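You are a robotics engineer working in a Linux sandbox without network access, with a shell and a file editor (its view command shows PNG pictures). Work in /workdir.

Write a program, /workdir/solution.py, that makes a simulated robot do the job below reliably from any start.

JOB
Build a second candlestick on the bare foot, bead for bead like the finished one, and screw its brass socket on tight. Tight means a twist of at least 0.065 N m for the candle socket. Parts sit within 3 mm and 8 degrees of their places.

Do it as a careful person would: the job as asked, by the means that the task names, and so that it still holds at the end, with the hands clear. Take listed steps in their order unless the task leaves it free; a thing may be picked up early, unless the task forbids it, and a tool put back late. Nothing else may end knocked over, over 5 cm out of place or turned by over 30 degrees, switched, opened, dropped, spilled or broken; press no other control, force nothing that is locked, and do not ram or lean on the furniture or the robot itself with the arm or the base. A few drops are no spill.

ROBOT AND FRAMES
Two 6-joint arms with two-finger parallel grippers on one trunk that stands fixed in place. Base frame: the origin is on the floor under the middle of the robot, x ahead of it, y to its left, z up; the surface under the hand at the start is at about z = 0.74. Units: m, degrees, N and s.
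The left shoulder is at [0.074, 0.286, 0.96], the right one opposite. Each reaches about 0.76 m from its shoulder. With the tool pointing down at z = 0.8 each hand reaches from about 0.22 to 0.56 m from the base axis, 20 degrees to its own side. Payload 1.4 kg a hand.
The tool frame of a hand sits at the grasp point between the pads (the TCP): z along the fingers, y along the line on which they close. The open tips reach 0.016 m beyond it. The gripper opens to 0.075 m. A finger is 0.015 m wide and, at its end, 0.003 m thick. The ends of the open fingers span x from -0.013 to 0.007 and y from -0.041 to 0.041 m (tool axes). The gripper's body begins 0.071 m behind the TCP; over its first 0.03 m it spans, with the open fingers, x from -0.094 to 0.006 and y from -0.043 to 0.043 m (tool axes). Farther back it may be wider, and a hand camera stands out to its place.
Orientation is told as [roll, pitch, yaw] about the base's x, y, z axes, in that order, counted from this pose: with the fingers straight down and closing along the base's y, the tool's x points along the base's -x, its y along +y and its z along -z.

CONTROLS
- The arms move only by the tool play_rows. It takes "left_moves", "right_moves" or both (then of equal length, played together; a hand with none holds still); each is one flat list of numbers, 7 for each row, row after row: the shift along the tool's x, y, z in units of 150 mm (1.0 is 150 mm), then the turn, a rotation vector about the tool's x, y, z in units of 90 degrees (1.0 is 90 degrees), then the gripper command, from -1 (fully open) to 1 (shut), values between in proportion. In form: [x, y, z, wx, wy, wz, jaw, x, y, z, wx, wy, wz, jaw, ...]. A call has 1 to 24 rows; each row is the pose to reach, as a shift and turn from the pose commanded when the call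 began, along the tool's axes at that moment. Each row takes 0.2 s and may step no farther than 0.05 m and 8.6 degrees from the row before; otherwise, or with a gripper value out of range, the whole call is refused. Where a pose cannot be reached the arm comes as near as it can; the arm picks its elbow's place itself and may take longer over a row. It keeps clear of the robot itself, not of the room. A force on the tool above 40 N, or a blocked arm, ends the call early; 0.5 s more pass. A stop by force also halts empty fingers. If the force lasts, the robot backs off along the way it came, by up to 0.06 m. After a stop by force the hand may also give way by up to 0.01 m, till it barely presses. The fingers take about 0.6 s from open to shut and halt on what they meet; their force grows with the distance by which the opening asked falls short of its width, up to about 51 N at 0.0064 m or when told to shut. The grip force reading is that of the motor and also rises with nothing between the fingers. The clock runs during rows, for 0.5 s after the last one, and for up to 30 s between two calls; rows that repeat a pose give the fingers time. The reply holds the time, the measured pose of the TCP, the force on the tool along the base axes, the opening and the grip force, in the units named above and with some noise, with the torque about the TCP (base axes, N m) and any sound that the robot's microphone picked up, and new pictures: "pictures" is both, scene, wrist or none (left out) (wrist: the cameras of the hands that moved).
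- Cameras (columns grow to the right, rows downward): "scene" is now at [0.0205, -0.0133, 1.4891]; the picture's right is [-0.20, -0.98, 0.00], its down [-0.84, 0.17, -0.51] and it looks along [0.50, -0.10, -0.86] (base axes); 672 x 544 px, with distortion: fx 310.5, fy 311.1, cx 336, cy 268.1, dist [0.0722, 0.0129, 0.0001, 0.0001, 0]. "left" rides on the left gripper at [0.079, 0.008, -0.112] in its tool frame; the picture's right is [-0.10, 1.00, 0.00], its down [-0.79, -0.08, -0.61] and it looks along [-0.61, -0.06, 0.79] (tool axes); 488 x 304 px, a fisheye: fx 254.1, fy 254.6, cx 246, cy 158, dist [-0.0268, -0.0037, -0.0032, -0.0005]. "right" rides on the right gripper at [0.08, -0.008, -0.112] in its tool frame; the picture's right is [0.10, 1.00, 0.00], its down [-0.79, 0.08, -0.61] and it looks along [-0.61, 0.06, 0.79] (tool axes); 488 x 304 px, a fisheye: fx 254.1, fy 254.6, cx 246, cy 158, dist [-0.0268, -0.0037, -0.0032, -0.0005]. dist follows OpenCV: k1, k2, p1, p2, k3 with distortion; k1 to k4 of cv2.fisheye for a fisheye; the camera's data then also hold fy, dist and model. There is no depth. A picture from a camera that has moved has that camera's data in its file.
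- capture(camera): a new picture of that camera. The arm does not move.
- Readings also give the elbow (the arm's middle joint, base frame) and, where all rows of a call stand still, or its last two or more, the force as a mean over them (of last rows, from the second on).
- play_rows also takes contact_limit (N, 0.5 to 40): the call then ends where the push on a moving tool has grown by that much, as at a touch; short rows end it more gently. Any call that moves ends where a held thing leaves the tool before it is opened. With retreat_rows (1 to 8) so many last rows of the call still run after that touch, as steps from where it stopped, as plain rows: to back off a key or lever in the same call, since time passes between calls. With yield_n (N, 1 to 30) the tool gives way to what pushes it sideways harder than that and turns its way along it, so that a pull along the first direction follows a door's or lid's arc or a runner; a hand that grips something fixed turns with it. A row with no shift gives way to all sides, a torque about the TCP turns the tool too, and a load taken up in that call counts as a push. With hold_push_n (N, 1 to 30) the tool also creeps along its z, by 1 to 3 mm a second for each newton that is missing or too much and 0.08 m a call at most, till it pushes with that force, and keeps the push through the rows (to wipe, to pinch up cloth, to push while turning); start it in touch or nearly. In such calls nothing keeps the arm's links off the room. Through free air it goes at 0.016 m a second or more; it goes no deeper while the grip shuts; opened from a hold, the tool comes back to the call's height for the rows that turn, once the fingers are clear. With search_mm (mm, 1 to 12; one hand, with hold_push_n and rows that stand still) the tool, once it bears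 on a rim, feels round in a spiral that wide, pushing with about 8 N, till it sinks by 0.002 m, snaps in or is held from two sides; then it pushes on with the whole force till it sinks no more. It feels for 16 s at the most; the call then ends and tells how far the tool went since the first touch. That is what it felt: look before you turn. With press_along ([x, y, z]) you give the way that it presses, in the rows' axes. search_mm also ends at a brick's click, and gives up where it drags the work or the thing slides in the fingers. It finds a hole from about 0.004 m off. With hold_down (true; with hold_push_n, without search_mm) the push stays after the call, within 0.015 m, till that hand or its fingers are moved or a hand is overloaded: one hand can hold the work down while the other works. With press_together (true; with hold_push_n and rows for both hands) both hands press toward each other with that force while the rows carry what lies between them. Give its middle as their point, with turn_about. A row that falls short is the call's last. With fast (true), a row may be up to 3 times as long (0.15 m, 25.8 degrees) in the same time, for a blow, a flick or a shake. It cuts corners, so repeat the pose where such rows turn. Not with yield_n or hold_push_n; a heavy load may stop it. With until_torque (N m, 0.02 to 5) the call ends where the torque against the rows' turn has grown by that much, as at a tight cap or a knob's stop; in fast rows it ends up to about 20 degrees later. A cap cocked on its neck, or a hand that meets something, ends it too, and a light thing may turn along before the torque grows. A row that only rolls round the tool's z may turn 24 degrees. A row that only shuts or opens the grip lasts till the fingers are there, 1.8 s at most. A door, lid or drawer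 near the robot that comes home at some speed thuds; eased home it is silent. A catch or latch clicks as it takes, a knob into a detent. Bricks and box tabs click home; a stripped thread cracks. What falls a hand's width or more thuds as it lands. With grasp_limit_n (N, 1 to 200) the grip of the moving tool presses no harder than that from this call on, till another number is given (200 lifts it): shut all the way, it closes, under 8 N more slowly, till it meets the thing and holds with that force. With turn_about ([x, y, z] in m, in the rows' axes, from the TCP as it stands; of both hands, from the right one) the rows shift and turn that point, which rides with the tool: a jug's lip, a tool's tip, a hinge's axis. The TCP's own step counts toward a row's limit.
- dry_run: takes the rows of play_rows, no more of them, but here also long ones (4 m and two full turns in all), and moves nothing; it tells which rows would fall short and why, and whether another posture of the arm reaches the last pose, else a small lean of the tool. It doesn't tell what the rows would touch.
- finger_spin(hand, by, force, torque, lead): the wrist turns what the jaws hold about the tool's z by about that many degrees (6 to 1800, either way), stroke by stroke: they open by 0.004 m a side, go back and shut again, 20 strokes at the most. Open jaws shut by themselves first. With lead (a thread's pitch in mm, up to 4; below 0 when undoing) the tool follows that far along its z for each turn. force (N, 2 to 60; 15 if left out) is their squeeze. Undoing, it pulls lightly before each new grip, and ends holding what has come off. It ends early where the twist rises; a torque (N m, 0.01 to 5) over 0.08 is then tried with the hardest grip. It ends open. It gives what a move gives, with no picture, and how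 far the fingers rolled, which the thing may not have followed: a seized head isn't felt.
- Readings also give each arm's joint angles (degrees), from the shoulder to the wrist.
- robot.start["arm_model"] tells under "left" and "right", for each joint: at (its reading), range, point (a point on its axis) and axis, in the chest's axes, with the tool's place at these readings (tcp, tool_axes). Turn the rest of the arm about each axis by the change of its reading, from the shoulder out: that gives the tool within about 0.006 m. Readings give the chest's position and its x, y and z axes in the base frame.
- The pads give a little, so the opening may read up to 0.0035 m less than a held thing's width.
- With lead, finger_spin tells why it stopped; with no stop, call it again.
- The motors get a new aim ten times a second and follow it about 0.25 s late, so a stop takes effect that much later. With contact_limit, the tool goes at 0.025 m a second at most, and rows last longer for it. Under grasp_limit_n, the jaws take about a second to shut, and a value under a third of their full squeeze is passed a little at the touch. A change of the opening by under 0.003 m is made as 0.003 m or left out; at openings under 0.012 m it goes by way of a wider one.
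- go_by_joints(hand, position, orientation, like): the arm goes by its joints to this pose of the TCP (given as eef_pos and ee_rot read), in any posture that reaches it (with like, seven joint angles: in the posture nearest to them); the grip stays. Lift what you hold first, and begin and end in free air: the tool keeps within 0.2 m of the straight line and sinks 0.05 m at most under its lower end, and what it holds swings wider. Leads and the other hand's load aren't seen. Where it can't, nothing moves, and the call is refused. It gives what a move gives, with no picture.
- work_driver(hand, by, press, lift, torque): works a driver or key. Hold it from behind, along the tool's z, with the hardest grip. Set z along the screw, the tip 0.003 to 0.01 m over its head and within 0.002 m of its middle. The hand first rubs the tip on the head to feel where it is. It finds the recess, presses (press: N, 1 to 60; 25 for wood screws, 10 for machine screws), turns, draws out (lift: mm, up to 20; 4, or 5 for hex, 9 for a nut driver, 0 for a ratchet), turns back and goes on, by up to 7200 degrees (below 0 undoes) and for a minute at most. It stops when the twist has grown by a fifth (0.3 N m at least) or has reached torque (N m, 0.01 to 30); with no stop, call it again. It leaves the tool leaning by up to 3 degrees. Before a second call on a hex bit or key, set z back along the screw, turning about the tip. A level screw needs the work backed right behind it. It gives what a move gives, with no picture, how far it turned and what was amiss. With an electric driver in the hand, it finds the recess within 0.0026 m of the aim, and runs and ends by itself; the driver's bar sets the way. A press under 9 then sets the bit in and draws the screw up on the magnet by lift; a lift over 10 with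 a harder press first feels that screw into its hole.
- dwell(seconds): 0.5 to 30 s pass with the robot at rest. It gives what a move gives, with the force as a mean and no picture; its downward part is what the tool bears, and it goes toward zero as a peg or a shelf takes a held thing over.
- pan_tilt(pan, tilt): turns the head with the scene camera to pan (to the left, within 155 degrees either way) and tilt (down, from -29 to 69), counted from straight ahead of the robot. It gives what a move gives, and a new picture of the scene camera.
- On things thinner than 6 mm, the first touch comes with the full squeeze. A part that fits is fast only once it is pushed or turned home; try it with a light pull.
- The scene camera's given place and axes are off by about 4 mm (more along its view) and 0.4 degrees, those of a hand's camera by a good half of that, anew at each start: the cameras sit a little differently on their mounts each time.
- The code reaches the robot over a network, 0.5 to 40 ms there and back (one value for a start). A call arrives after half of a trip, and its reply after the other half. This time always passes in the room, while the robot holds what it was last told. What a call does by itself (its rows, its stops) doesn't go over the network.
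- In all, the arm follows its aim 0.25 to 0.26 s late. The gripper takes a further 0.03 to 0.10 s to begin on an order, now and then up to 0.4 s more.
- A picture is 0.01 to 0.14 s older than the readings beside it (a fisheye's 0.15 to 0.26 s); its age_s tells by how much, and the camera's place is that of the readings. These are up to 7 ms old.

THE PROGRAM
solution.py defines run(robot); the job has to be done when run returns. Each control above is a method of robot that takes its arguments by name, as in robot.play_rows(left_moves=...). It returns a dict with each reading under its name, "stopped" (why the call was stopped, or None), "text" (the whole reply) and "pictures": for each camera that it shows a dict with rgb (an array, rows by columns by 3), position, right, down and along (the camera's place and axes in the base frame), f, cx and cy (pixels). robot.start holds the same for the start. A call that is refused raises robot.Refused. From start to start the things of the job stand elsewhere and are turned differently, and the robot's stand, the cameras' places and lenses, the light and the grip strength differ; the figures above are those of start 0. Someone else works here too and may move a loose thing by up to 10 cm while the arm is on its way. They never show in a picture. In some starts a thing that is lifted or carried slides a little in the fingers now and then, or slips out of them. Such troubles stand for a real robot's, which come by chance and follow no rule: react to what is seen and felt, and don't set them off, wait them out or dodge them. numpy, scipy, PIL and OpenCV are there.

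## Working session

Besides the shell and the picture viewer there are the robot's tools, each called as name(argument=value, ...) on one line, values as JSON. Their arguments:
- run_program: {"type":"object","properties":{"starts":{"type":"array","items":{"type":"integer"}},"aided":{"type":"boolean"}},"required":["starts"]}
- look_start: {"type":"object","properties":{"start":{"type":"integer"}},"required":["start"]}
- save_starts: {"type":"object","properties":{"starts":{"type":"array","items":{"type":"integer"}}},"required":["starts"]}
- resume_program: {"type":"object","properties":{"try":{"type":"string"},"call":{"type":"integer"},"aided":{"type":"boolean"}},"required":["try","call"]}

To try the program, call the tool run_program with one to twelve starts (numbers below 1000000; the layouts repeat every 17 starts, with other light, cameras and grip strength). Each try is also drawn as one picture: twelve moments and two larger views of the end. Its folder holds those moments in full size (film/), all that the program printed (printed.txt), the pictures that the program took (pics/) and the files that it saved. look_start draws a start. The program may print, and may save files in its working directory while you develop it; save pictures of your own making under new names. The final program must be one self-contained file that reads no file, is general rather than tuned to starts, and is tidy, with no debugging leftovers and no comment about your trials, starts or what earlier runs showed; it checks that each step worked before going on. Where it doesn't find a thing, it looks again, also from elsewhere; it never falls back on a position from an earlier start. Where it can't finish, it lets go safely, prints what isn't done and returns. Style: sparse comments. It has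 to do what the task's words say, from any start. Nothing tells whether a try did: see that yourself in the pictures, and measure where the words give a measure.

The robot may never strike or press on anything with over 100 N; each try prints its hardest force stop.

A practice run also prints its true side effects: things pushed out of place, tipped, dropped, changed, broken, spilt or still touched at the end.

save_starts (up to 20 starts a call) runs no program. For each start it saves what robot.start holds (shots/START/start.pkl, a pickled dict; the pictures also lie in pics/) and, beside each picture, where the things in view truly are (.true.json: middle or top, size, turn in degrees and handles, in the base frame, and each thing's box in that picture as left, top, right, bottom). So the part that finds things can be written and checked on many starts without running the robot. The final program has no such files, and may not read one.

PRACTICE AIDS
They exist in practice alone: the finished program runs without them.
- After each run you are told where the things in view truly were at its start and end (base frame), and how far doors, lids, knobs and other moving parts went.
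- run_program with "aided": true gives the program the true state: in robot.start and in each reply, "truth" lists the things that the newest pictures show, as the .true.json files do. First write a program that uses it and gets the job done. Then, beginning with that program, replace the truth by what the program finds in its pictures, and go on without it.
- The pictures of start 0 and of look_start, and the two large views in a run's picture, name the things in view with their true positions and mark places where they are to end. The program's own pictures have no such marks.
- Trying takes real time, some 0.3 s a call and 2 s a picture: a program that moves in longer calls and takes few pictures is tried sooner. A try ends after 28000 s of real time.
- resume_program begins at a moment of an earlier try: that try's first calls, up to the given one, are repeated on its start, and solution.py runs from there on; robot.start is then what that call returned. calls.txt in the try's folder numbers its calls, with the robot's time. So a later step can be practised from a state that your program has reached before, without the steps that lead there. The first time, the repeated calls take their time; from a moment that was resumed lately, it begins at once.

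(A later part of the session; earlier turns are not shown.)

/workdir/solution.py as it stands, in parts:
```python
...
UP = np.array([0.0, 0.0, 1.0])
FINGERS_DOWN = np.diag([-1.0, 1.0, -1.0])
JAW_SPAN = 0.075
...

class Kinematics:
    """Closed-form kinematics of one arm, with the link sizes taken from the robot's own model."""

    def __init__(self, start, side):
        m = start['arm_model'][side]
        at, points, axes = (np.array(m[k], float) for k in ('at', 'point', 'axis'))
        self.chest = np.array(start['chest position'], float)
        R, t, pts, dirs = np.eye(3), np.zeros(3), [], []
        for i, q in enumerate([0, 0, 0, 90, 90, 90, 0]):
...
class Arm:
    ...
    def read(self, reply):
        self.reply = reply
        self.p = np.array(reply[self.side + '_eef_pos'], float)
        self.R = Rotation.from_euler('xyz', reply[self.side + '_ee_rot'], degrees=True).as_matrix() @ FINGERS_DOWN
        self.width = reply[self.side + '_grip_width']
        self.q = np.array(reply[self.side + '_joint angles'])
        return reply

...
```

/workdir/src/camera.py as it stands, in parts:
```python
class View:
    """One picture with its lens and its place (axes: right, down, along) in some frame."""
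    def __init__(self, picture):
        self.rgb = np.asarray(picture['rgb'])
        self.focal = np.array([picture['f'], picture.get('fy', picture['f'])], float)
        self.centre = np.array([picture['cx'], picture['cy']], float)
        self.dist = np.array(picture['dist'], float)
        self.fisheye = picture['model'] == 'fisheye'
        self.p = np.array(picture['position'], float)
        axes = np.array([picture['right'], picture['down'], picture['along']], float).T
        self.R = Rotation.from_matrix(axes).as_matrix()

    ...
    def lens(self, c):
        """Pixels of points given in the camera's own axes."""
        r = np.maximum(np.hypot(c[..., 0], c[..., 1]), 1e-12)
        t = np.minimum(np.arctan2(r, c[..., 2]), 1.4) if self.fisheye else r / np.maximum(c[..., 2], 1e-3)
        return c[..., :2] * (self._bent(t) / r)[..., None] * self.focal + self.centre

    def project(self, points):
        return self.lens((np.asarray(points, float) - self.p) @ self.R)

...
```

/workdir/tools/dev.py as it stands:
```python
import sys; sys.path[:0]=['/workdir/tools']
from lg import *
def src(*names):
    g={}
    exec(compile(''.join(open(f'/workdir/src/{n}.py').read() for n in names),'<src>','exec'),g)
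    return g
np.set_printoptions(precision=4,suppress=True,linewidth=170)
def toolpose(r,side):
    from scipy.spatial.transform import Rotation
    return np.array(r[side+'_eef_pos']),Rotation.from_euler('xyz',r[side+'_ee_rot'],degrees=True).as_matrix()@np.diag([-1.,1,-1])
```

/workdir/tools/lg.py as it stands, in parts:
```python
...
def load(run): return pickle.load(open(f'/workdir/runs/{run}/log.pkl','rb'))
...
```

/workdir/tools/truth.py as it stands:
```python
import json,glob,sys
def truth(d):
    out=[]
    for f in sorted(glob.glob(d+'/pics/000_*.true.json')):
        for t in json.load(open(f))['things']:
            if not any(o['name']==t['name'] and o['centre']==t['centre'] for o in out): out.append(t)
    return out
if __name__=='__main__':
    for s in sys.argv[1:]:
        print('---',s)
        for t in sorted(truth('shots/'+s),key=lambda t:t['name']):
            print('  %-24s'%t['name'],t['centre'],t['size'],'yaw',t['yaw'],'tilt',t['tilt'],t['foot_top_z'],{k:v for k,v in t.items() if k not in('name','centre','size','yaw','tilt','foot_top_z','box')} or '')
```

View /workdir/scratch/m.png

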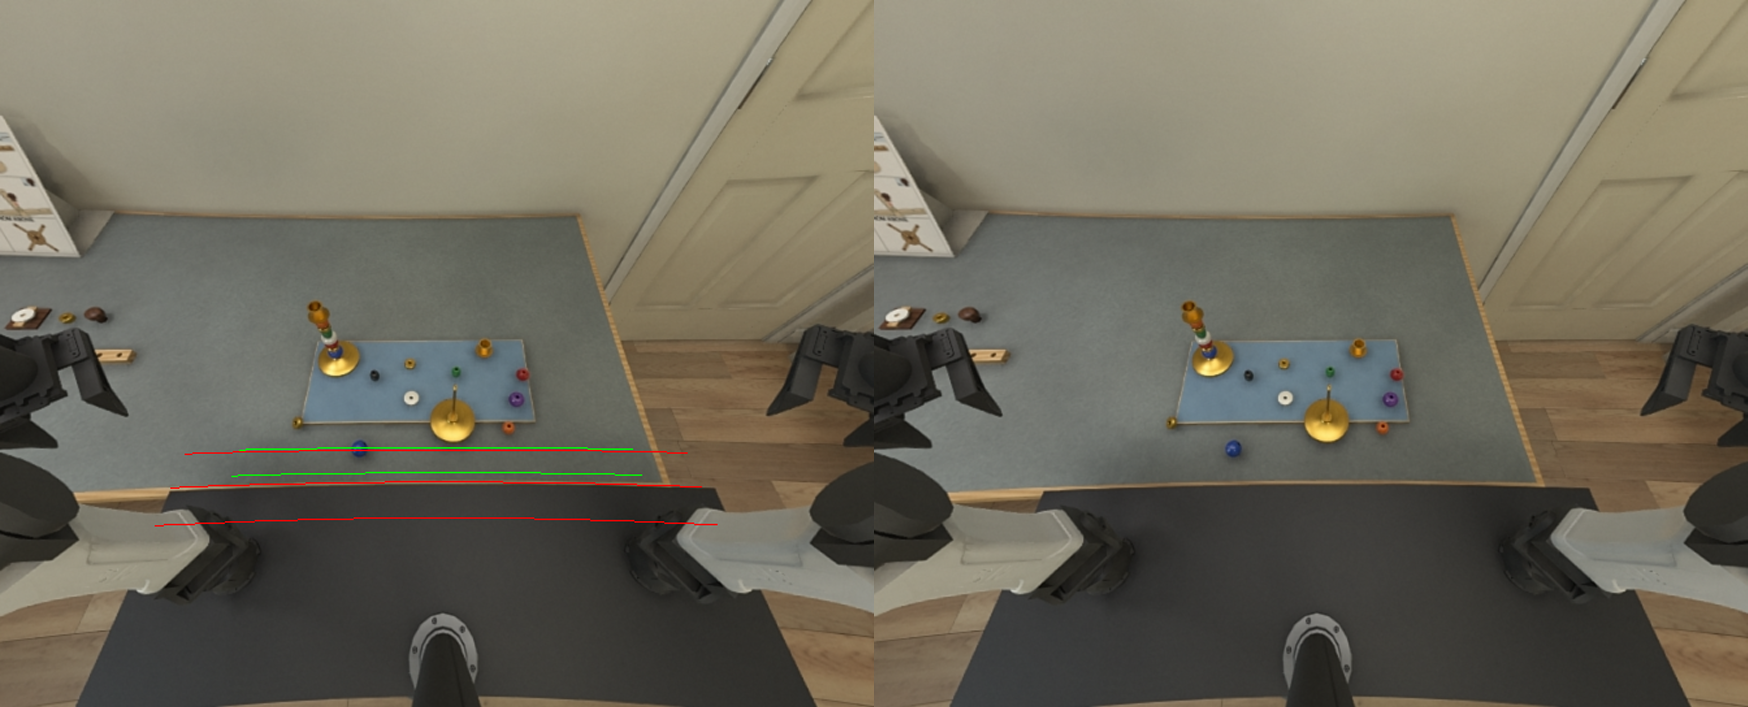

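```bash
cd /workdir; cat > src/base.py <<'E'
import math

import cv2
import numpy as np
from scipy.optimize import least_squares
from scipy.sparse.csgraph import dijkstra
from scipy.spatial.transform import Rotation

UP = np.array([0.0, 0.0, 1.0])
FINGERS_DOWN = np.diag([-1.0, 1.0, -1.0])
JAW_SPAN = 0.075
FINGER_END = 0.016


class Trouble(Exception):
    """A step did not work out."""


def norm(v):
    return np.linalg.norm(v, axis=-1)


def unit(v):
    v = np.asarray(v, float)
    return v / np.maximum(norm(v), 1e-12)[..., None]


def rot(vec):
    return Rotation.from_rotvec(vec).as_matrix()


def rotvec(R):
    return Rotation.from_matrix(R).as_rotvec()


def angle(a, b):
    return math.degrees(math.acos(np.clip(unit(a) @ unit(b), -1, 1)))


def across(v, axis):
    return v - (v @ axis) * axis


def frame_of(axis):
    """Two unit vectors square to the axis and to each other."""
    u = unit(np.cross(axis, np.eye(3)[np.argmin(np.abs(axis))]))
    return u, np.cross(axis, u)


def turn_between(a, b):
    axis = np.cross(unit(a), unit(b))
    return rot(unit(axis) * math.atan2(norm(axis), unit(a) @ unit(b)))


def tool_axes(yaw, lean=0.0, roll=0.0):
    """Axes of a tool that points down, leans its fingers forward by lean and is then turned by yaw."""
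    return Rotation.from_euler('xyz', [roll, -lean, yaw], degrees=True).as_matrix() @ FINGERS_DOWN


def turns(axis, angles):
    c, s = np.cos(angles), np.sin(angles)
    i, j = (axis + 1) % 3, (axis + 2) % 3
    R = np.zeros(np.shape(angles) + (3, 3))
    R[..., axis, axis], R[..., i, i], R[..., j, j], R[..., j, i], R[..., i, j] = 1, c, c, s, -s
    return R


class Kinematics:
    """Closed-form kinematics of one arm's six moving joints, sized from the robot's own model."""

    def __init__(self, start, side):
        model = start['arm_model'][side]
        at, points, axes, self.limits = (np.delete(np.array(model[key], float), 2, 0)
                                         for key in ('at', 'point', 'axis', 'range'))
        R, t, pts, dirs = np.eye(3), np.zeros(3), [], []
        for point, axis, change in zip(points, axes, np.radians([0, 0, 90, 90, 90, 0] - at)):
            pts.append(R @ point + t)
            dirs.append(R @ axis)
            step = rot(unit(axis) * change)
            t = R @ (point - step @ point) + t
            R = R @ step
        tcp, fore = R @ model['tcp'] + t, pts[3] - pts[2]
        self.sign = np.sign([dirs[0][2], dirs[4][0], dirs[5][2]])
        self.root = np.array(start['chest position']) + [pts[0][0], pts[0][1], pts[1][2]]
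        self.offset, self.upper = pts[1][0] - pts[0][0], pts[2][2] - pts[1][2]
        self.fore, self.bend = math.hypot(fore[0], fore[2]), math.atan2(fore[2], fore[0])
        self.wrist = pts[3][2] - pts[4][2]
        self.hand = np.array([pts[5][0] - tcp[0], 0.0, pts[4][2] - tcp[2]])

    def chain(self, q):
        """TCP, tool axes, and the elbow, the two wrist joints and the last link's forward axis."""
        q = np.moveaxis(np.radians(q), -1, 0)
        base, pitch = turns(2, q[0] * self.sign[0]), q[1] + q[2] + q[3] - math.pi
        out, slope = base[..., 0], self.bend + math.pi / 2 - q[1] - q[2]
        link = base @ turns(1, pitch)
        elbow = self.root + out * (self.offset + self.upper * np.sin(q[1]))[..., None] \
            + UP * (self.upper * np.cos(q[1]))[..., None]
        upper = elbow + self.fore * (out * np.cos(slope)[..., None] + UP * np.sin(slope)[..., None])
        lower = upper - self.wrist * link[..., 2]
        R = link @ turns(0, (q[4] - math.pi / 2) * self.sign[1]) @ turns(2, q[5] * self.sign[2]) @ FINGERS_DOWN
        return lower + R @ self.hand, R, (elbow, upper, lower, link[..., 0])

    def pose(self, q):
        return self.chain(q)[:2]

    def solve(self, p, R):
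        """Joint angles for a pose, and the margin to the nearest limit in degrees (negative if out of reach)."""
        lower = p - R @ self.hand
        az = math.atan2(lower[1] - self.root[1], lower[0] - self.root[0])
        out, side = np.array([math.cos(az), math.sin(az), 0]), np.array([-math.sin(az), math.cos(az), 0])
        z = R[:, 2]
        swing, pitch = math.asin(np.clip(z @ side, -1, 1)), math.atan2(-(z @ out), -z[2])
        x0 = math.sin(pitch) * UP - math.cos(pitch) * out
        roll = math.atan2(-np.linalg.det([x0, R[:, 0], z]), x0 @ R[:, 0])
        upper = lower + self.wrist * (math.sin(pitch) * out + math.cos(pitch) * UP) - self.root
        r, h = upper @ out - self.offset, upper[2]
        span = math.hypot(r, h)
        inner = math.acos(np.clip((self.upper ** 2 + self.fore ** 2 - span ** 2) / (2 * self.upper * self.fore), -1, 1))
        lift = math.atan2(r, h) - math.asin(min(1, self.fore * math.sin(inner) / span))
        fold = math.pi + self.bend - inner
        q = np.degrees([az * self.sign[0], lift, fold, pitch + math.pi - lift - fold,
                        math.pi / 2 + swing * self.sign[1], roll * self.sign[2]])
        gaps = np.minimum(q - self.limits[:, 0], self.limits[:, 1] - q)
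        return q, min(gaps.min(), (180 - math.degrees(inner)) / 2 - 6)

    def jacobian(self, q):
        """Change of TCP (m) and of tool orientation (rad, base axes) per degree of each joint."""
        p, R = self.pose(q + np.vstack([np.zeros(6), 0.01 * np.eye(6)]))
        return np.hstack([p[1:] - p[0], rotvec(R[1:] @ R[0].T)]).T / 0.01
E
cat > src/space.py <<'E'


def hand_balls(gap):
    """Balls (x, y, z, radius) in tool axes that cover the fingers, the gripper's body and its camera."""
    balls = []
    for z, back, thick in ((0.013, 0.000, 0.004), (0.006, -0.007, 0.006), (-0.004, -0.016, 0.010),
                           (-0.017, -0.030, 0.016), (-0.034, -0.048, 0.025), (-0.056, -0.088, 0.035)):
        front = 0.007 - thick / 2
        for x in np.linspace(back, front, 2 + int((front - back) / thick / 1.2)):
            balls += [(x, side * (gap + thick) / 2, z, thick / 2) for side in (-1, 1)]
    balls += [(x, y, -0.088, 0.019) for x in (-0.078, -0.044, -0.011) for y in (-0.045, -0.015, 0.015, 0.045)]
    balls += [(-0.044, 0, z, 0.036) for z in (-0.115, -0.145, -0.175)] + [(-0.082, 0, -0.11, 0.02)]
    balls += [(x, 0, -0.127, 0.012) for x in (0.0, 0.02, 0.04, 0.06)] + [(0.084, 0, -0.118, 0.022)]
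    return np.array(balls)


def arm_balls(kin, q, gap, load=None):
    """Centres (poses, balls, 3) and radii of balls that cover an arm from the elbow on."""
    p, R, (elbow, upper, lower, forward) = kin.chain(np.atleast_2d(q))
    hand = hand_balls(gap) if load is None else np.vstack([hand_balls(gap), load])
    links = [elbow + (upper - elbow) * t for t in np.linspace(0, 1, 7)]
    links += [lower + 0.07 * forward, (upper + lower) / 2 + 0.045 * forward]
    centres = np.concatenate([np.stack(links, 1), p[:, None] + hand[:, :3] @ R.transpose(0, 2, 1)], 1)
    return centres, np.concatenate([np.full(len(links), 0.042), hand[:, 3]])


class Obstacles:
    """Upright cylinders (x, y, top, radius, margin), loose balls, the work top and the robot's own platform."""

    def __init__(self, posts, balls=None, floor=0.0):
        self.posts = np.array(posts, float).reshape(-1, 5)
        self.balls, self.floor = balls, floor

    def room(self, centres, radii):
        """Clearance beyond the margins, for each pose."""
        x, y, z = np.moveaxis(centres, -1, 0)
        gaps = np.minimum(z - self.floor, np.maximum(x - 0.155, z - 0.905))
        gaps = np.minimum(gaps, np.hypot(x + 0.03, y) - 0.09)
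        for side in (-0.3, 0.3):
            gaps = np.minimum(gaps, np.maximum(np.hypot(x - 0.06, y - side) - 0.07, z - 1.03))
        for px, py, top, radius, margin in self.posts:
            out, over = np.hypot(x - px, y - py) - radius, z - top
            gaps = np.minimum(gaps, np.where((out > 0) & (over > 0), np.hypot(out, over), np.maximum(out, over)) - margin)
        room = (gaps - radii).min(-1)
        if self.balls is not None:
            others, sizes = self.balls
            big, large = radii > 0.004, sizes > 0.004
            a, b = centres[:, big], others[large]
            apart = np.sqrt(np.maximum((a ** 2).sum(-1)[..., None] + (b ** 2).sum(-1) - 2 * a @ b.T, 0))
            room = np.minimum(room, (apart - radii[big, None] - sizes[large]).min((1, 2)) - 0.015)
        return room


JOINT_LEVER = np.array([0.40, 0.35, 0.33, 0.24, 0.17, 0.10]) * math.pi / 180


def between(a, b, step):
    count = 1 + int(norm((b - a) * JOINT_LEVER) / step)
    return a + (b - a) * np.linspace(0, 1, count + 1)[:, None]


def find_way(kin, a, b, room):
    """Joint waypoints from a to b that keep room(q) positive, by a lazily checked road map."""
    ends = np.minimum(room(np.array([a, b])), 0) - 0.0005

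    def free(nodes, i, j):
        steps = between(nodes[i], nodes[j], 0.012)
        near = np.stack([norm((steps - end) * JOINT_LEVER) for end in (a, b)], 1)
        return bool((room(steps) >= (ends * np.clip(1.5 - near / 0.04, 0, 1)).min(1)).all())

    if free([a, b], 0, 1):
        return [a, b]
    rng = np.random.default_rng(len(room(a[None])))
    nodes = [a, b]
    for q in (a, b):
        p, R = kin.pose(q)
        for shift in [UP * h for h in (0.04, 0.1, 0.2)] + [-R[:, 2] * d for d in (0.05, 0.12)]:
            via, margin = kin.solve(p + shift, R)
            nodes += [via] if margin > 2 else []
    for spread in (0.06, 0.12, 0.2):
        t = rng.uniform(-0.1, 1.1, (300, 1))
        more = a + (b - a) * t + rng.normal(size=(300, 6)) * spread / JOINT_LEVER * [0.6, 0.6, 0.6, 0.5, 0.2, 0.4]
        more = more[((more > kin.limits[:, 0] + 4) & (more < kin.limits[:, 1] - 4)).all(1) & (more[:, 2] > 30)]
        nodes = np.vstack([nodes, more[room(more) > 0.004][:70]])
        cost = norm((nodes[:, None] - nodes) * JOINT_LEVER) + 0.03
        cost[0, 1] = cost[1, 0] = np.inf
        checked = set()
        for _ in range(500):
            length, before = dijkstra(cost, indices=0, return_predecessors=True)
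            if not np.isfinite(length[1]):
                break
            way = [1]
            while way[-1] != 0:
                way.append(before[way[-1]])
            for i, j in zip(way, way[1:]):
                if (i, j) not in checked and not free(nodes, i, j):
                    cost[i, j] = cost[j, i] = np.inf
                    break
                checked.add((i, j))
            else:
                return [nodes[i] for i in way[::-1]]
    return None
E
cat > src/arm.py <<'E'


class Arm:
    """Moves one arm in joint space and makes up for the dead band that friction gives each joint."""

    def __init__(self, robot, side):
        self.robot, self.side = robot, side
        self.kin = Kinematics(robot.start, side)
        self.band = np.array([[0.42, 1.3, 0.65, 1.15, 1.0, 0.7], [-0.42, -1.6, -1.0, -1.15, -1.0, -0.7]])
        self.jaw, self.gap = -1.0, JAW_SPAN
        self.read(robot.start)
        self.aim = self.q.copy()

    def read(self, reply):
        p = np.array(reply[self.side + '_eef_pos'], float)
        R = Rotation.from_euler('xyz', reply[self.side + '_ee_rot'], degrees=True).as_matrix() @ FINGERS_DOWN
        q = np.delete(np.array(reply[self.side + '_joint angles'], float), 2)
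        p0, R0 = self.kin.pose(q)
        weight = np.array([1e4] * 3 + [500] * 3)
        lhs = np.vstack([self.kin.jacobian(q) * weight[:, None], 15 * np.eye(6)])
        rhs = np.concatenate([np.concatenate([p - p0, rotvec(R @ R0.T)]) * weight, np.zeros(6)])
        self.q = q + np.linalg.lstsq(lhs, rhs, rcond=None)[0]
        self.width = reply[self.side + '_grip_width']
        self.reply = reply
        return reply

    def take_aim(self):
        """Makes the commanded pose a known one again."""
        if 'left_eef_pos' not in self.reply:
            self.read(self.robot.dwell(seconds=0.5))
        q = np.clip(self.q, self.kin.limits[:, 0] + 1, self.kin.limits[:, 1] - 1)
        p, R = self.kin.pose(q)
        rpy = Rotation.from_matrix(R @ FINGERS_DOWN).as_euler('xyz', degrees=True)
        self.read(self.robot.go_by_joints(hand=self.side, position=p.tolist(), orientation=rpy.tolist(),
                                          like=np.insert(q, 2, 0).tolist()))
        self.aim = q

    def play(self, aims, jaws=None, **options):
        aims = np.clip(aims, self.kin.limits[:, 0] + 0.3, self.kin.limits[:, 1] - 0.3)
        jaws = np.broadcast_to(self.jaw if jaws is None else jaws, len(aims))
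        for first in range(0, len(aims), 24):
            part = slice(first, first + 24)
            (p0, R0), (p, R) = self.kin.pose(self.aim), self.kin.pose(aims[part])
            rows = np.column_stack([(p - p0) @ R0 / 0.15, rotvec(R0.T @ R) / (math.pi / 2), jaws[part]])
            reply = self.read(self.robot.play_rows(**{self.side + '_moves': rows.ravel().tolist()}, **options))
            self.aim, self.jaw = aims[part][-1], float(jaws[part][-1])
            if reply['stopped'] or 'out of reach' in reply['text']:
                self.take_aim()
                raise Trouble('the %s arm was stopped: %s' % (self.side, reply['stopped'] or 'out of reach'))
        return reply

    def follow(self, way, speed=0.025, rest=2):
        """Goes through joint waypoints at up to speed metres a row, easing in and out."""
        way = np.array(way)
        dense = np.vstack([way[:1]] + [between(a, b, 0.002)[1:] for a, b in zip(way, way[1:])])
        p, R = self.kin.pose(dense)
        turn = np.degrees(norm(rotvec(R[1:] @ R[:-1].transpose(0, 2, 1))))
        rows = np.maximum.reduce([norm(np.diff(p, axis=0)) / speed, turn / min(5.5, speed * 300),
                                  np.abs(np.diff(dense, axis=0)).max(1) / 7])
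        clock = np.concatenate([[0], np.cumsum(rows + 1e-9)])
        count = int(clock[-1]) + 3
        pace = np.minimum(np.minimum(np.arange(1, count + 1), np.arange(count, 0, -1)), 3.0)
        ticks = np.cumsum(pace) / pace.sum() * clock[-1]
        path = np.stack([np.interp(ticks, clock, joint) for joint in dense.T], 1)
        lead, held, aims = self.aim - self.q, self.q.copy(), []
        for q in path:
            moving = np.abs(q - held) > 0.06
            wanted = np.where(moving, np.where(q > held, *self.band), lead)
            held = np.where(moving, q, held)
            while np.abs(wanted - lead).sum() > 2.5:
                lead = lead + (wanted - lead) * 2.5 / np.abs(wanted - lead).sum()
                aims.append((aims[-1] - before if aims else self.q) + lead)
                before = lead
            lead = before = wanted
            aims.append(held + lead)
        return self.play(np.array(aims + aims[-1:] * rest))

    def settle(self, goal, slack=0.15, tries=6):
        """Works each joint to within slack degrees of the goal and leaves it at rest in its dead band."""
        extra = np.zeros(6)
        for attempt in range(tries):
            miss, before = goal - self.q, self.q
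            off = np.abs(miss) > slack
            if not off.any():
                break
            way = np.where(miss > 0, 0, 1)
            push = self.band[way, np.arange(6)] + np.sign(miss) * extra
            aim = np.where(off, goal + push, self.q + self.band.mean(0))
            self.play(np.array([(self.aim + aim) / 2, aim, aim]))
            slid = off & (np.abs(self.q - before) > 0.07)
            extra = np.where(off & ~slid, extra + 0.12, 0)
            self.band[way[slid], slid] += 0.6 * ((aim - self.q)[slid] - self.band[way[slid], slid])
        return attempt

    def grip(self, gap, rows=3, **options):
        self.gap = gap
        return self.play(np.array([self.aim] * rows), 1 - 2 * gap / JAW_SPAN, **options)
E
cat > src/rec.py <<'E'


import pickle, time
class Rec:
    def __init__(self, robot):
        self._r, self.start, self.Refused, self.log = robot, robot.start, robot.Refused, [('start', {}, robot.start, '')]
        self.tag = ''
    def __getattr__(self, name):
        f = getattr(self._r, name)
        def call(**kw):
            r = f(**kw)
            self.log.append((name, dict(kw), r, self.tag))
            return r
        return call
    def save(self):
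        pickle.dump(self.log, open('log.pkl', 'wb'))

def run(robot):
    np.set_printoptions(precision=2, suppress=True, linewidth=170)
    r = Rec(robot)
    try:
        experiment(r)
    finally:
        r.save()

def truth_posts(truth, skip=()):
    posts = []
    for t in truth:
        x, y, z = t['centre']
        if t['name'] in skip or 'board' in t['name']: continue
        if t['name'] == 'candlestick foot': posts += [(x, y, 0.775, 0.048, 0.01), (x, y, 0.92, 0.004, 0.03)]
        elif t['name'] == 'finished candlestick': posts += [(x, y, 0.775, 0.048, 0.01), (x, y, 0.95, 0.021, 0.03)]
        else: posts.append((x, y, t['foot_top_z'][1], t['size'][0] / 2, 0.008))
    return posts
E
cat > scratch/e4.py <<'E'

def experiment(robot):
    arms = [Arm(robot, 'left'), Arm(robot, 'right')]
    parks = []
    for a, s in zip(arms, (1, -1)):
        a.take_aim()
        parks.append(a.kin.solve(np.array([0.22, s * 0.48, 1.0]), tool_axes(s * 30, 10))[0])
        a.follow([a.q, parks[-1]])
    truth = robot.pan_tilt(pan=0, tilt=58)['truth']
    posts = truth_posts(truth)
    beads = [np.array(t['centre']) for t in truth if 'bead' in t['name'] or 'socket' in t['name']]
    rng = np.random.default_rng(1)
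    for a, park in zip(arms, parks):
        obs = Obstacles(posts, floor=0.765)
        room = lambda q: obs.room(*arm_balls(a.kin, q, JAW_SPAN))
        n = 0
        while n < 22:
            c = beads[rng.integers(len(beads))]
            az = math.degrees(math.atan2(c[1] - a.kin.root[1], c[0] - a.kin.root[0]))
            R = tool_axes(az + rng.uniform(-80, 80), rng.uniform(-12, 35))
            p = c + [0, 0, rng.uniform(0.06, 0.19)] - R[:, 0] * rng.uniform(-0.05, 0.0)
            q, m = a.kin.solve(p, R)
            if m < 4 or room(q[None])[0] < 0.005: continue
            cam = p + R @ [0.08, 0, -0.112]; look = R @ [-0.61, 0, 0.79]
            if sum(angle(b - cam, look + 0.25 * R @ [0.79, 0, 0.61]) < 38 for b in beads) < 4: continue
            t0 = time.time()
            way = find_way(a.kin, a.q, q, room)
            if way is None: print('no way'); continue
            t1 = time.time()
            robot.tag = 'move'
            a.follow(way); e0 = q - a.q; lag = a.aim - a.q
            robot.tag = 'settle'
            k = a.settle(q)
            robot.tag = 'look'
            a.play(np.array([a.aim]), pictures='wrist')
            print(a.side, len(way), '%.1fs' % (t1 - t0), 'first', e0, 'its', k, 'last', q - a.q, (a.kin.pose(a.q)[0] - p) * 1000)
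            n += 1
        a.follow(find_way(a.kin, a.q, park, room))
E
cat src/base.py src/camera.py src/space.py src/arm.py src/rec.py scratch/e4.py > solution.py
cat > tools/mock.py <<'E'
# crude stand-in for the robot: checks row limits and follows the command with a dead band
import pickle,sys,json,math,numpy as np,runpy
sys.path.insert(0,'/workdir/tools')
from truth import truth
from dev import src
G=src('base'); rot,rotvec,FD,Rotation=G['rot'],G['rotvec'],G['FINGERS_DOWN'],G['Rotation']
class Mock:
    class Refused(Exception): pass
    def __init__(s,n):
        s.start=pickle.load(open(f'/workdir/shots/{n}/start.pkl','rb')); s.truth=truth(f'/workdir/shots/{n}'); s.start['truth']=s.truth
        s.k={h:G['Kinematics'](s.start,h) for h in('left','right')}
        s.q={h:np.delete(s.start[h+'_joint angles'],2) for h in s.k}; s.aim={h:s.k[h].pose(s.q[h]) for h in s.k}; s.w={h:.075 for h in s.k}; s.calls=0;s.t=0
    def reply(s):
        s.calls+=1; s.t+=.5
        r=dict(s.start); r['text']='';r['time']=s.t
        for h in s.k:
            p,R=s.k[h].pose(s.q[h]); r[h+'_eef_pos']=p.round(4).tolist(); r[h+'_ee_rot']=Rotation.from_matrix(R@FD).as_euler('xyz',degrees=True).round(1).tolist()
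            r[h+'_joint angles']=np.insert(s.q[h],2,0).round(1).tolist(); r[h+'_grip_width']=s.w[h]
        return r
    def to(s,h,p,R):
        q,m=s.k[h].solve(p,R); s.q[h]=np.clip(s.q[h],q-np.array([.45,1.4,.6,1.2,1.1,.7]),q+np.array([.45,1.9,1.1,1.2,1.1,.7])); s.aim[h]=(p,R)
    def go_by_joints(s,hand,position,orientation,like=None):
        s.to(hand,np.array(position),Rotation.from_euler('xyz',orientation,degrees=True).as_matrix()@FD); return s.reply()
    def play_rows(s,**kw):
        for h in s.k:
            if h+'_moves' in kw:
                rows=np.array(kw[h+'_moves']).reshape(-1,7); assert len(rows)<=24
                p0,R0=s.aim[h]
                for r in rows:
                    p,R=p0+R0@r[:3]*.15,R0@rot(r[3:6]*math.pi/2)
                    d,a=np.linalg.norm(p-s.aim[h][0]),np.degrees(np.linalg.norm(rotvec(R@s.aim[h][1].T)))
                    if d>.05 or a>8.6 or abs(r[6])>1: raise s.Refused(f'step {d} {a}')
                    s.to(h,p,R); s.w[h]=(1-r[6])*.0375; s.t+=.2
        return s.reply()
    def dwell(s,**k): return s.reply()
    pan_tilt=capture=dwell
if __name__=='__main__':
    import os; g=runpy.run_path('/workdir/solution.py'); os.chdir('/workdir/scratch'); m=Mock(int(sys.argv[1])); g['run'](m); print('calls',m.calls,'time',m.t)
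E
time python3 tools/mock.py 4 | tail -8
```

```text
right 2 0.0s first [-0.03 -0.05 -0.05 -0.05 -0.03  0.01] its 0 last [-0.03 -0.05 -0.05 -0.05 -0.03  0.01] [-0.39 -0.22 -0.64]
right 2 0.0s first [ 0.03  0.12 -0.13 -0.03 -0.06  0.  ] its 0 last [ 0.03  0.12 -0.13 -0.03 -0.06  0.  ] [-0.04 -0.6   0.31]
right 3 0.0s first [-0.02 -0.12 -0.08 -0.07  0.12 -0.  ] its 0 last [-0.02 -0.12 -0.08 -0.07  0.12 -0.  ] [-0.83  0.39 -1.28]
right 3 0.0s first [ 0.03  0.11 -0.13 -0.03  0.17  0.01] its 1 last [ 0.02  0.12 -0.13 -0.03  0.1   0.01] [-0.38 -0.37  0.39]
right 3 0.0s first [-0.03 -0.03 -0.08 -0.    0.06  0.02] its 0 last [-0.03 -0.03 -0.08 -0.    0.06  0.02] [-0.64  0.09 -0.58]
right 2 0.0s first [ 0.02  0.08 -0.07  0.02 -0.06 -0.04] its 0 last [ 0.02  0.08 -0.07  0.02 -0.06 -0.04] [ 0.08 -0.29  0.23]
right 2 0.0s first [-0.04 -0.04 -0.07 -0.03 -0.05  0.02] its 0 last [-0.04 -0.04 -0.07 -0.03 -0.05  0.02] [-0.58 -0.06 -0.52]
calls 114 time 270.1999999999947
real	0m1.315s
user	0m1.357s
sys	0m0.068s
```

run_program(starts=[4,24], aided=true)

```text
start 4: the program ran to its end; ended at 456 s after 287 calls; force stops 0; side effects: none; picture: runs/008_start4/film.png
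truly, at the start (base frame, m): candlestick foot middle [0.504, 0.038, 0.834], turned -90.0 degrees; blue round bead middle [0.518, -0.079, 0.764], turned 4.0 degrees; brass spacer bead middle [0.405, 0.139, 0.755], turned -90.0 degrees; red bicone bead middle [0.551, 0.125, 0.762], turned -78.0 degrees; white disc bead middle [0.353, 0.252, 0.753], turned -29.0 degrees; green barrel bead middle [0.386, -0.011, 0.764], turned 38.0 degrees; brass spacer bead middle [0.421, 0.205, 0.755], turned 85.0 degrees; orange round bead middle [0.346, 0.106, 0.751], turned 103.0 degrees; candle socket middle [0.522, -0.2, 0.769], turned -104.0 degrees; finished candlestick middle [0.517, 0.228, 0.848], turned -90.0 degrees; purple round bead middle [0.404, -0.173, 0.764], turned -90.0 degrees; black barrel bead middle [0.465, 0.139, 0.764], turned -90.0 degrees; blue project board middle [0.464, 0.039, 0.745], turned -90.0 degrees
truly, at the end (base frame, m): candlestick foot middle [0.504, 0.038, 0.834], turned -90.0 degrees; blue round bead middle [0.518, -0.079, 0.764], turned 4.0 degrees; brass spacer bead middle [0.405, 0.139, 0.755], turned -90.0 degrees; red bicone bead middle [0.551, 0.125, 0.762], turned -78.0 degrees; white disc bead middle [0.353, 0.252, 0.753], turned -29.0 degrees; green barrel bead middle [0.4, -0.102, 0.764], turned 42.0 degrees; brass spacer bead middle [0.421, 0.205, 0.755], turned 85.0 degrees; orange round bead middle [0.346, 0.106, 0.751], turned 103.0 degrees; candle socket middle [0.522, -0.2, 0.769], turned -104.0 degrees; purple round bead middle [0.404, -0.173, 0.764], turned -90.0 degrees; finished candlestick middle [0.517, 0.228, 0.848], turned -90.0 degrees

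right 2 0.0s first [-0.03  0.33  0.19  0.12  0.18  0.05] its 1 last [-0.13 -0.06  0.11  0.02 -0.17  0.1 ] [ 0.32  0.38 -0.15]
right 3 0.0s first [-0.14  0.23 -0.05  0.22 -0.27 -0.19] its 3 last [ 0.04 -0.07  0.02  0.09 -0.07  0.  ] [ 0.62  0.01 -0.47]
right 2 0.0s first [-0.23 -0.27  0.47 -0.15 -0.27  0.1 ] its 5 last [-0.12 -0.13 -0.11  0.15 -0.07  0.11] [-0.7   0.09 -1.24]
right 2 0.0s first [-0.14 -0.16  0.16  0.59  0.04 -0.26] its 4 last [ 0.   -0.1   0.02 -0.1  -0.06  0.06] [-0.43 -0.38 -0.55]
right 2 0.0s first [ 0.13 -0.2  -0.2   0.16  0.09 -0.17] its 1 last [ 0.11 -0.07 -0.01  0.03  0.01 -0.07] [ 0.35 -0.5  -0.47]
right 2 0.0s first [-0.11  0.61 -1.2   0.57 -0.12 -0.16] its 5 last [-0.11 -0.17 -0.65  0.47 -0.03  0.03] [-1.33 -0.3  -4.51]
right 3 0.0s first [ 0.06  0.    0.5  -0.12  0.09  0.07] its 1 last [ 0.03 -0.06 -0.03 -0.16  0.1  -0.05] [-0.95 -0.18 -0.34]
right 2 0.0s first [ 0.41  0.33  0.51 -0.09  0.29  0.03] its 3 last [ 0.03  0.09  0.04 -0.02  0.08  0.14] [0.27 0.08 0.64]
right 2 0.0s first [-0.17  0.56 -0.37  0.54  0.03  0.05] its 5 last [ 0.01 -0.06 -0.04 -0.12  0.04  0.14] [-0.55 -0.59 -0.64]
right 2 0.0s first [ 0.13  0.45 -0.03  0.14  0.13 -0.14] its 4 last [ 0.07  0.13 -0.03  0.14 -0.04  0.05] [1.08 0.1  1.13]
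right 2 0.0s first [ 0.03 -0.12  0.81 -0.36  0.19 -0.14] its 5 last [ 0.11 -0.13  0.22  0.06  0.    0.05] [ 1.25  0.16 -0.19]
right 2 0.0s first [ 0.03 -0.3  -0.07  0.15  0.22  0.11] its 5 last [ 0.09 -0.23  0.03 -0.13  0.06  0.1 ] [ 0.2  -1.17 -2.29]
right 4 0.4s first [-0.18 -0.07  0.48 -0.08  0.11 -0.16] its 5 last [0.02 0.01 0.64 0.07 0.04 0.05] [3.44 0.47 3.  ]
right 3 0.0s first [-0.24 -0.26  0.01 -0.71  0.19 -0.03] its 5 last [-0.06 -0.08 -0.01 -0.27  0.02 -0.04] [-1.22 -0.78 -0.71]
right 2 0.0s first [-0.07  0.16  0.08 -0.23  0.03  0.03] its 2 last [-0.04  0.13 -0.05 -0.01  0.12  0.14] [-0.59  0.24  0.53]
right 2 0.0s first [-0.11  0.07 -1.05  0.59  0.03  0.1 ] its 5 last [-0.01  0.01  0.05 -0.04 -0.09  0.04] [ 0.22 -0.07  0.28]
right 2 0.0s first [-0.    0.25 -0.49  0.29 -0.11 -0.35] its 5 last [-0.04 -0.17  0.52 -0.17 -0.16 -0.04] [1.03 0.34 0.92]
right 3 0.0s first [-0.08 -0.02 -0.65  0.35 -0.06  0.06] its 5 last [ 0.02 -0.03 -0.54  0.05  0.12  0.09] [-1.89 -1.4  -2.01]
right 2 0.0s first [ 0.16 -0.14 -0.57  0.04 -0.03 -0.06] its 5 last [-0.   -0.08 -0.2   0.03 -0.04 -0.08] [-0.46 -0.63 -1.67]
right 2 0.0s first [ 0.04  0.3  -1.    0.13  0.08  0.21] its 5 last [ 0.14 -0.13  0.37  0.11  0.07  0.12] [1.87 0.79 0.54]

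start 24: the program ran to its end; ended at 466 s after 275 calls; force stops 0; side effects: none; picture: runs/008_start24/film.png
truly, at the start (base frame, m): candlestick foot middle [0.427, 0.003, 0.834], turned -169.0 degrees; blue round bead middle [0.293, -0.223, 0.754], turned 106.0 degrees; brass spacer bead middle [0.299, 0.081, 0.755], turned -31.0 degrees; red bicone bead middle [0.423, -0.219, 0.762], turned 158.0 degrees; white disc bead middle [0.298, 0.231, 0.756], turned -157.0 degrees; green barrel bead middle [0.341, 0.156, 0.764], turned -174.0 degrees; brass spacer bead middle [0.295, -0.035, 0.751], turned -122.0 degrees; orange round bead middle [0.372, -0.115, 0.761], turned 176.0 degrees; candle socket middle [0.533, -0.139, 0.76], turned 109.0 degrees; finished candlestick middle [0.448, 0.192, 0.848], turned -87.0 degrees; purple round bead middle [0.36, -0.216, 0.764], turned -87.0 degrees; black barrel bead middle [0.402, 0.099, 0.764], turned -87.0 degrees; blue project board middle [0.408, -0.001, 0.745], turned -87.0 degrees
truly, at the end (base frame, m): candlestick foot middle [0.427, 0.003, 0.834], turned -169.0 degrees; blue round bead middle [0.293, -0.223, 0.754], turned 106.0 degrees; brass spacer bead middle [0.299, 0.081, 0.755], turned -31.0 degrees; red bicone bead middle [0.423, -0.219, 0.762], turned 158.0 degrees; white disc bead middle [0.298, 0.231, 0.756], turned -157.0 degrees; green barrel bead middle [0.341, 0.156, 0.764], turned -174.0 degrees; brass spacer bead middle [0.295, -0.035, 0.751], turned -122.0 degrees; orange round bead middle [0.372, -0.115, 0.761], turned 176.0 degrees; candle socket middle [0.533, -0.139, 0.76], turned 109.0 degrees; purple round bead middle [0.36, -0.216, 0.764], turned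 -87.0 degrees; finished candlestick middle [0.448, 0.192, 0.848], turned -87.0 degrees
 0.34]
right 3 0.0s first [-0.06 -0.06  0.31  0.03 -0.11 -0.12] its 2 last [-0.09 -0.09  0.02 -0.04  0.   -0.14] [-0.34  0.47 -0.34]
right 2 0.0s first [ 0.19  0.38  0.42 -0.32  0.17  0.3 ] its 3 last [ 0.06 -0.16  0.09 -0.11 -0.02  0.1 ] [-0.01 -0.44 -0.3 ]
right 3 0.0s first [ 0.14  0.17  0.11 -0.2   0.26 -0.03] its 5 last [ 0.03  0.16  0.12  0.    0.19 -0.13] [0.21 1.22 1.69]
right 3 0.0s first [ 0.01  0.41 -0.08  0.08 -0.04  0.05] its 2 last [-0.15  0.32 -0.06  0.11 -0.   -0.  ] [0.07 0.7  0.93]
right 2 0.0s first [-0.06  0.33 -0.05 -0.02 -0.24  0.23] its 5 last [ 0.04 -0.04 -0.11  0.09 -0.23  0.03] [-0.12 -0.93 -0.86]
right 2 0.0s first [-0.04 -0.15  0.28 -0.28  0.06 -0.09] its 2 last [ 0.09 -0.06 -0.03  0.02  0.03  0.09] [-0.11 -0.38 -0.33]
right 2 0.0s first [-0.11  0.74 -0.56  0.28 -0.17 -0.31] its 4 last [-0.05  0.05 -0.01  0.13 -0.05 -0.11] [0.39 0.49 0.4 ]
right 3 0.0s first [ 0.01 -0.28  0.28 -0.14  0.    0.2 ] its 3 last [-0.01  0.1   0.04  0.01  0.13  0.1 ] [0.14 0.52 0.7 ]
right 3 0.0s first [ 0.    0.12 -0.37  0.12 -0.22  0.01] its 1 last [ 0.1   0.1   0.08  0.08  0.09 -0.12] [0.75 0.25 0.95]
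right 2 0.0s first [-0.05  0.6   0.04 -0.2  -0.15  0.01] its 2 last [ 0.08  0.14  0.03 -0.05 -0.07  0.01] [ 0.4  -0.42  0.67]
right 2 0.0s first [-0.1   0.46 -0.27 -0.19 -0.16  0.05] its 5 last [-0.08 -0.02 -0.11 -0.03 -0.08 -0.  ] [-0.81 -0.11 -0.61]
right 2 0.0s first [ 0.13  0.07 -0.29 -0.42 -0.05  0.03] its 4 last [ 0.1   0.07 -0.04 -0.13  0.02  0.13] [ 0.03 -0.91 -0.03]
right 2 0.0s first [-0.26  0.47 -0.11  0.2  -0.1  -0.05] its 2 last [-0.04  0.   -0.12 -0.01  0.09 -0.14] [-0.79  0.36 -0.5 ]
right 2 0.0s first [ 0.27  0.4  -0.28  0.05 -0.01  0.21] its 5 last [-0.04  0.12  0.02 -0.06  0.01  0.03] [-0.27  0.07  0.9 ]
right 2 0.0s first [ 0.04  0.32 -0.42  0.07  0.17  0.19] its 5 last [ 0.11  0.05  0.1  -0.01  0.04  0.1 ] [ 0.86 -0.09  0.89]
right 2 0.0s first [-0.06 -0.23  0.28 -0.14 -0.13  0.05] its 5 last [-0.07  0.07  0.12 -0.11 -0.13  0.03] [0.34 0.32 0.77]
right 2 0.0s first [-0.1   0.05 -0.06  0.49 -0.31 -0.13] its 5 last [-0.01 -0.01  0.02  0.14 -0.09  0.06] [0.7  0.12 0.11]
right 2 0.0s first [-0.14 -0.16 -0.18  0.26 -0.11 -0.19] its 1 last [-0.05 -0.01  0.07  0.07  0.07 -0.06] [0.26 0.83 0.24]
right 2 0.0s first [ 0.09 -0.52  0.5  -0.3  -0.17 -0.06] its 2 last [ 0.04  0.11  0.13 -0.07 -0.14  0.03] [ 0.87 -0.44  0.74]
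right 2 0.0s first [ 0.01 -0.1  -0.26  0.45 -0.01 -0.07] its 3 last [-0.06 -0.06  0.11  0.07  0.08 -0.06] [0.7  0.83 0.09]
```

```bash
cd /workdir; cat > tools/pnp.py <<'E'
import sys; sys.path[:0]=['/workdir/tools']
from dev import *
globals().update(src('base','camera'))
HUE={'blue round':(225,14,.42),'red bic':(3,9,.45),'green bar':(128,30,.3),'orange':(21,7,.5),'purple':(277,22,.3),'brass sp':(42,9,.42)}
def blobs(v,truth):
    hsv=cv2.cvtColor(cv2.GaussianBlur(v.rgb,(0,0),.7).astype(np.float32)/255,cv2.COLOR_RGB2HSV)
    out=[]
    for t in truth:
        k=[k for k in HUE if t['name'].startswith(k)]
        if not k: continue
        h,dh,s=HUE[k[0]]; c=np.array(t['centre'])
        m=(np.abs((hsv[...,0]-h+180)%360-180)<dh)&(hsv[...,1]>s)&(hsv[...,2]>.08)
        px=v.project(c); r=t['size'][0]/2/norm(c-v.p)*v.focal[0]
        if not(r<px[0]<488-r and r<px[1]<304-r): continue
        best=None
        for cn in cv2.findContours(cv2.morphologyEx(m.astype(np.uint8),cv2.MORPH_CLOSE,np.ones((3,3))),cv2.RETR_EXTERNAL,cv2.CHAIN_APPROX_NONE)[0]:
            if len(cn)<12: continue
            hull=cv2.convexHull(cn); M=cv2.moments(hull)
            if M['m00']<5: continue
            ce=np.array([M['m10'],M['m01']])/M['m00']; a=M['m00']/(np.pi*r*r)
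            if cn[:,0,1].min()<1 or cn[:,0,0].min()<1 or cn[:,0,0].max()>486: continue
            if .65<a<1.5 and norm(ce-px)<40 and cv2.contourArea(cn)/M['m00']>.9 and(best is None or norm(ce-px)<norm(best-px)): best=ce
        if best is not None: out.append((c,best))
    return out
def data(run):
    D=[]
    for n,kw,r,tag in load(run):
        if tag!='look' or not r.get('pictures'): continue
        side=list(r['pictures'])[0]; v=View(r['pictures'][side])
        b=blobs(v,r['truth'])
        if len(b)>=4: D.append((side,np.delete(r[side+'_joint angles'],2),toolpose(r,side),v,np.array([x[0] for x in b]),np.array([x[1] for x in b]),r))
    return D
if __name__=='__main__':
  for run in sys.argv[1:]:
    for side,q,(p,R),v,X,U,r in data(run):
        mp,mR=R.T@(v.p-p),R.T@v.R
        def f(x):
            R2=R@rot(x[3:]);p2=p+x[:3]
            return (v.lens((X-(p2+R2@mp))@(R2@mR))-U).ravel()
        s=least_squares(f,np.zeros(6),loss='soft_l1')
        print(side[0],np.array2string(q,precision=0),len(X),'dp(tool)',np.round(R.T@s.x[:3]*1000,1),'dR(tool)',np.round(np.degrees(s.x[3:]),1),'rms %.2f'%np.sqrt(np.mean(s.fun**2)))
E
python3 tools/pnp.py 008_start4 008_start24
```

```text
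l [ 46.  32.  96.  31. 103.  29.] 6 dp(tool) [-1.8 13.2 10.7] dR(tool) [-4.6  0.8  4.9] rms 0.28
l [  1.   2. 116.  54.  63. -73.] 5 dp(tool) [ 2.9 -1.1  8. ] dR(tool) [1.6 3.7 2.8] rms 0.17
l [25. 37. 94. 48. 90. -4.] 5 dp(tool) [-1.8  8.3  4.2] dR(tool) [-3.6  3.3  3.8] rms 0.33
l [ 45.  15. 130.  17. 118.  55.] 4 dp(tool) [-8.2  8.6 11.7] dR(tool) [-4.1 -1.3  5.9] rms 0.16
l [  9.  11. 134.  20.  87. -13.] 4 dp(tool) [-0.4  3.5  7.5] dR(tool) [-2.2  3.4  3.9] rms 0.15
l [ 35.  28.  90.  69.  91. -11.] 4 dp(tool) [-4.  16.7 -0.1] dR(tool) [-1.4  4.8  4.5] rms 0.07
l [ 35.  18. 107.  53.  93.  51.] 7 dp(tool) [-9.6  9.   8.8] dR(tool) [-4.5 -1.2  4.4] rms 0.18
l [ 26.  29.  96.  53.  89. -47.] 4 dp(tool) [3.9 4.8 4.6] dR(tool) [-1.   4.1  3.9] rms 0.06
l [ 38.  -1. 130.  22. 100.  17.] 6 dp(tool) [ 0.2 12.  11.4] dR(tool) [-3.9  1.9  4.6] rms 0.16
l [ 29.  21. 114.  42.  80. -72.] 4 dp(tool) [7.3 2.2 5.7] dR(tool) [1.9 4.  3.9] rms 0.30
l [  5.   5. 109.  64.  79. -82.] 5 dp(tool) [ 0.2 -0.   5.7] dR(tool) [2.  3.5 3.5] rms 0.18
l [ 27.   8. 134.  10.  69. -33.] 4 dp(tool) [8.9 8.  9. ] dR(tool) [-1.1  4.5  2.9] rms 0.28
l [ 28.   8. 116.  29.  99.  18.] 6 dp(tool) [ 0.8  9.1 10.7] dR(tool) [-3.6  1.3  4.6] rms 0.16
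l [ 35.  18. 108.  45.  80. -48.] 5 dp(tool) [7.7 5.3 6.4] dR(tool) [-0.5  4.5  3.6] rms 0.30
l [ 21.  13. 113.  41. 103.  43.] 4 dp(tool) [-4.4  5.8  8.5] dR(tool) [-3.8 -0.2  4.9] rms 0.08
r [18. 30. 78. 82. 85. 27.] 4 dp(tool) [ 40.9 -41.6  66. ] dR(tool) [-14.6 -23.1  -9.7] rms 0.80
r [20. 21. 89. 66. 91. 18.] 5 dp(tool) [ -1.3 -25.8  58.7] dR(tool) [-14.2  -5.3  -6.2] rms 3.71
r [55. 50. 60. 59. 88. -9.] 4 dp(tool) [ 80.2 -61.6  20.1] dR(tool) [-26.5 -29.8  -4.8] rms 4.97
r [ 43.  26. 114.  13.  94.   7.] 4 dp(tool) [ 6.9 -5.6  2. ] dR(tool) [-1.9  2.  -2.3] rms 0.23
r [ 19.  16. 118.  30.  87. -10.] 4 dp(tool) [ 3.5 -1.9 -3.7] dR(tool) [-2.4  2.2 -1.7] rms 0.14
r [19. 24. 82. 78. 86. 45.] 5 dp(tool) [-30.1  -8.4   5.1] dR(tool) [-3.4 11.  -2.5] rms 6.04
r [ 57.  49.  56.  54. 107.  36.] 4 dp(tool) [  4.3 -11.1   4.1] dR(tool) [-0.4  3.8 -2.6] rms 0.05
r [ 47.  33.  73.  67. 116.  75.] 4 dp(tool) [ 3.8 -8.2  6.2] dR(tool) [ 1.1  2.5 -2.9] rms 0.09
r [56. 46. 68. 55. 97. 29.] 5 dp(tool) [ 38.4 -66.2 -18.1] dR(tool) [-19.4  -7.6 -12.3] rms 8.20
r [ 48.  22.  95.  40. 117.  48.] 5 dp(tool) [ -3.8 -30.4  11.6] dR(tool) [-6.4  6.4 -3.3] rms 10.89
r [43. 34. 90. 46. 96. 32.] 4 dp(tool) [ 38.4 -18.5  -4.9] dR(tool) [ -6.6 -13.   -7. ] rms 5.15
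r [40. 45. 67. 74. 85. 46.] 4 dp(tool) [ 3.5 -2.8  0.8] dR(tool) [-0.2  0.6 -1.2] rms 0.24
r [55. 51. 44. 76. 93. 20.] 4 dp(tool) [  2.5 -10.6  -3.6] dR(tool) [-2.   3.9 -2. ] rms 0.05
l [ 60.  46.  78.  36. 117.  51.] 4 dp(tool) [0.8 7.5 6.6] dR(tool) [-1.8  1.6 -1.3] rms 0.32
l [55. 34. 81. 35. 99. 15.] 4 dp(tool) [6.4 7.7 5.5] dR(tool) [-0.1  2.3 -1.9] rms 0.27
l [50. 35. 68. 78. 88. 66.] 7 dp(tool) [-8.8  3.9  3.1] dR(tool) [-0.9  1.5 -2.5] rms 0.27
l [ 49.  40.  83.  27.  71. -30.] 4 dp(tool) [12.3  2.9  2.8] dR(tool) [ 1.   1.2 -3.1] rms 0.24
l [ 54.  34.  89.  56.  81. -77.] 4 dp(tool) [ 7.8 -4.8  3.2] dR(tool) [ 2.4  0.7 -3. ] rms 0.24
l [ 60.  21. 104.  42. 103.  42.] 4 dp(tool) [-0.1  8.6  6.4] dR(tool) [-0.8  1.6 -2. ] rms 0.14
r [  6.  19. 117.  28.  68. -53.] 5 dp(tool) [ 18.4   2.1 -12. ] dR(tool) [  2.4 -14.    3.8] rms 6.08
r [ 16.  18. 115.  45.  90.  -2.] 5 dp(tool) [-0.3  3.6 -1.4] dR(tool) [ 0.5 -3.7  0.2] rms 0.40
r [ 22.  -3. 117.  63.  86. -50.] 6 dp(tool) [-3.6  1.7 -5.4] dR(tool) [ 2.3 -1.1  0.1] rms 0.33
r [ 18.  10. 124.  45.  90.   4.] 5 dp(tool) [-1.3  2.5  0. ] dR(tool) [-0.2 -3.5  0.3] rms 0.35
r [ 33.  16. 112.  40.  97.  30.] 4 dp(tool) [ 0.6  5.7 -3.7] dR(tool) [-0.8 -2.8  0.8] rms 0.09
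r [ 28.  -3. 134.  46. 110.  82.] 4 dp(tool) [ 1.6  2.7 -6. ] dR(tool) [-2.9 -0.7  0.7] rms 0.11
r [ 15.  -8. 133.  43.  76. -50.] 6 dp(tool) [-1.9  1.  -4.6] dR(tool) [ 2.  -1.4 -0.4] rms 0.28
r [ 16.  26.  87.  70.  94. -63.] 4 dp(tool) [-4.4  6.2 -4.4] dR(tool) [ 4.  -0.7  0.3] rms 0.18
r [31. 15. 97. 59. 93. 20.] 5 dp(tool) [-1.9  7.2 -3. ] dR(tool) [-0.2 -2.4  0.8] rms 0.19
r [ 11.  17. 118.  54.  85.  30.] 4 dp(tool) [-2.4  0.3  0.3] dR(tool) [-1.3 -2.9 -0.6] rms 0.04
```

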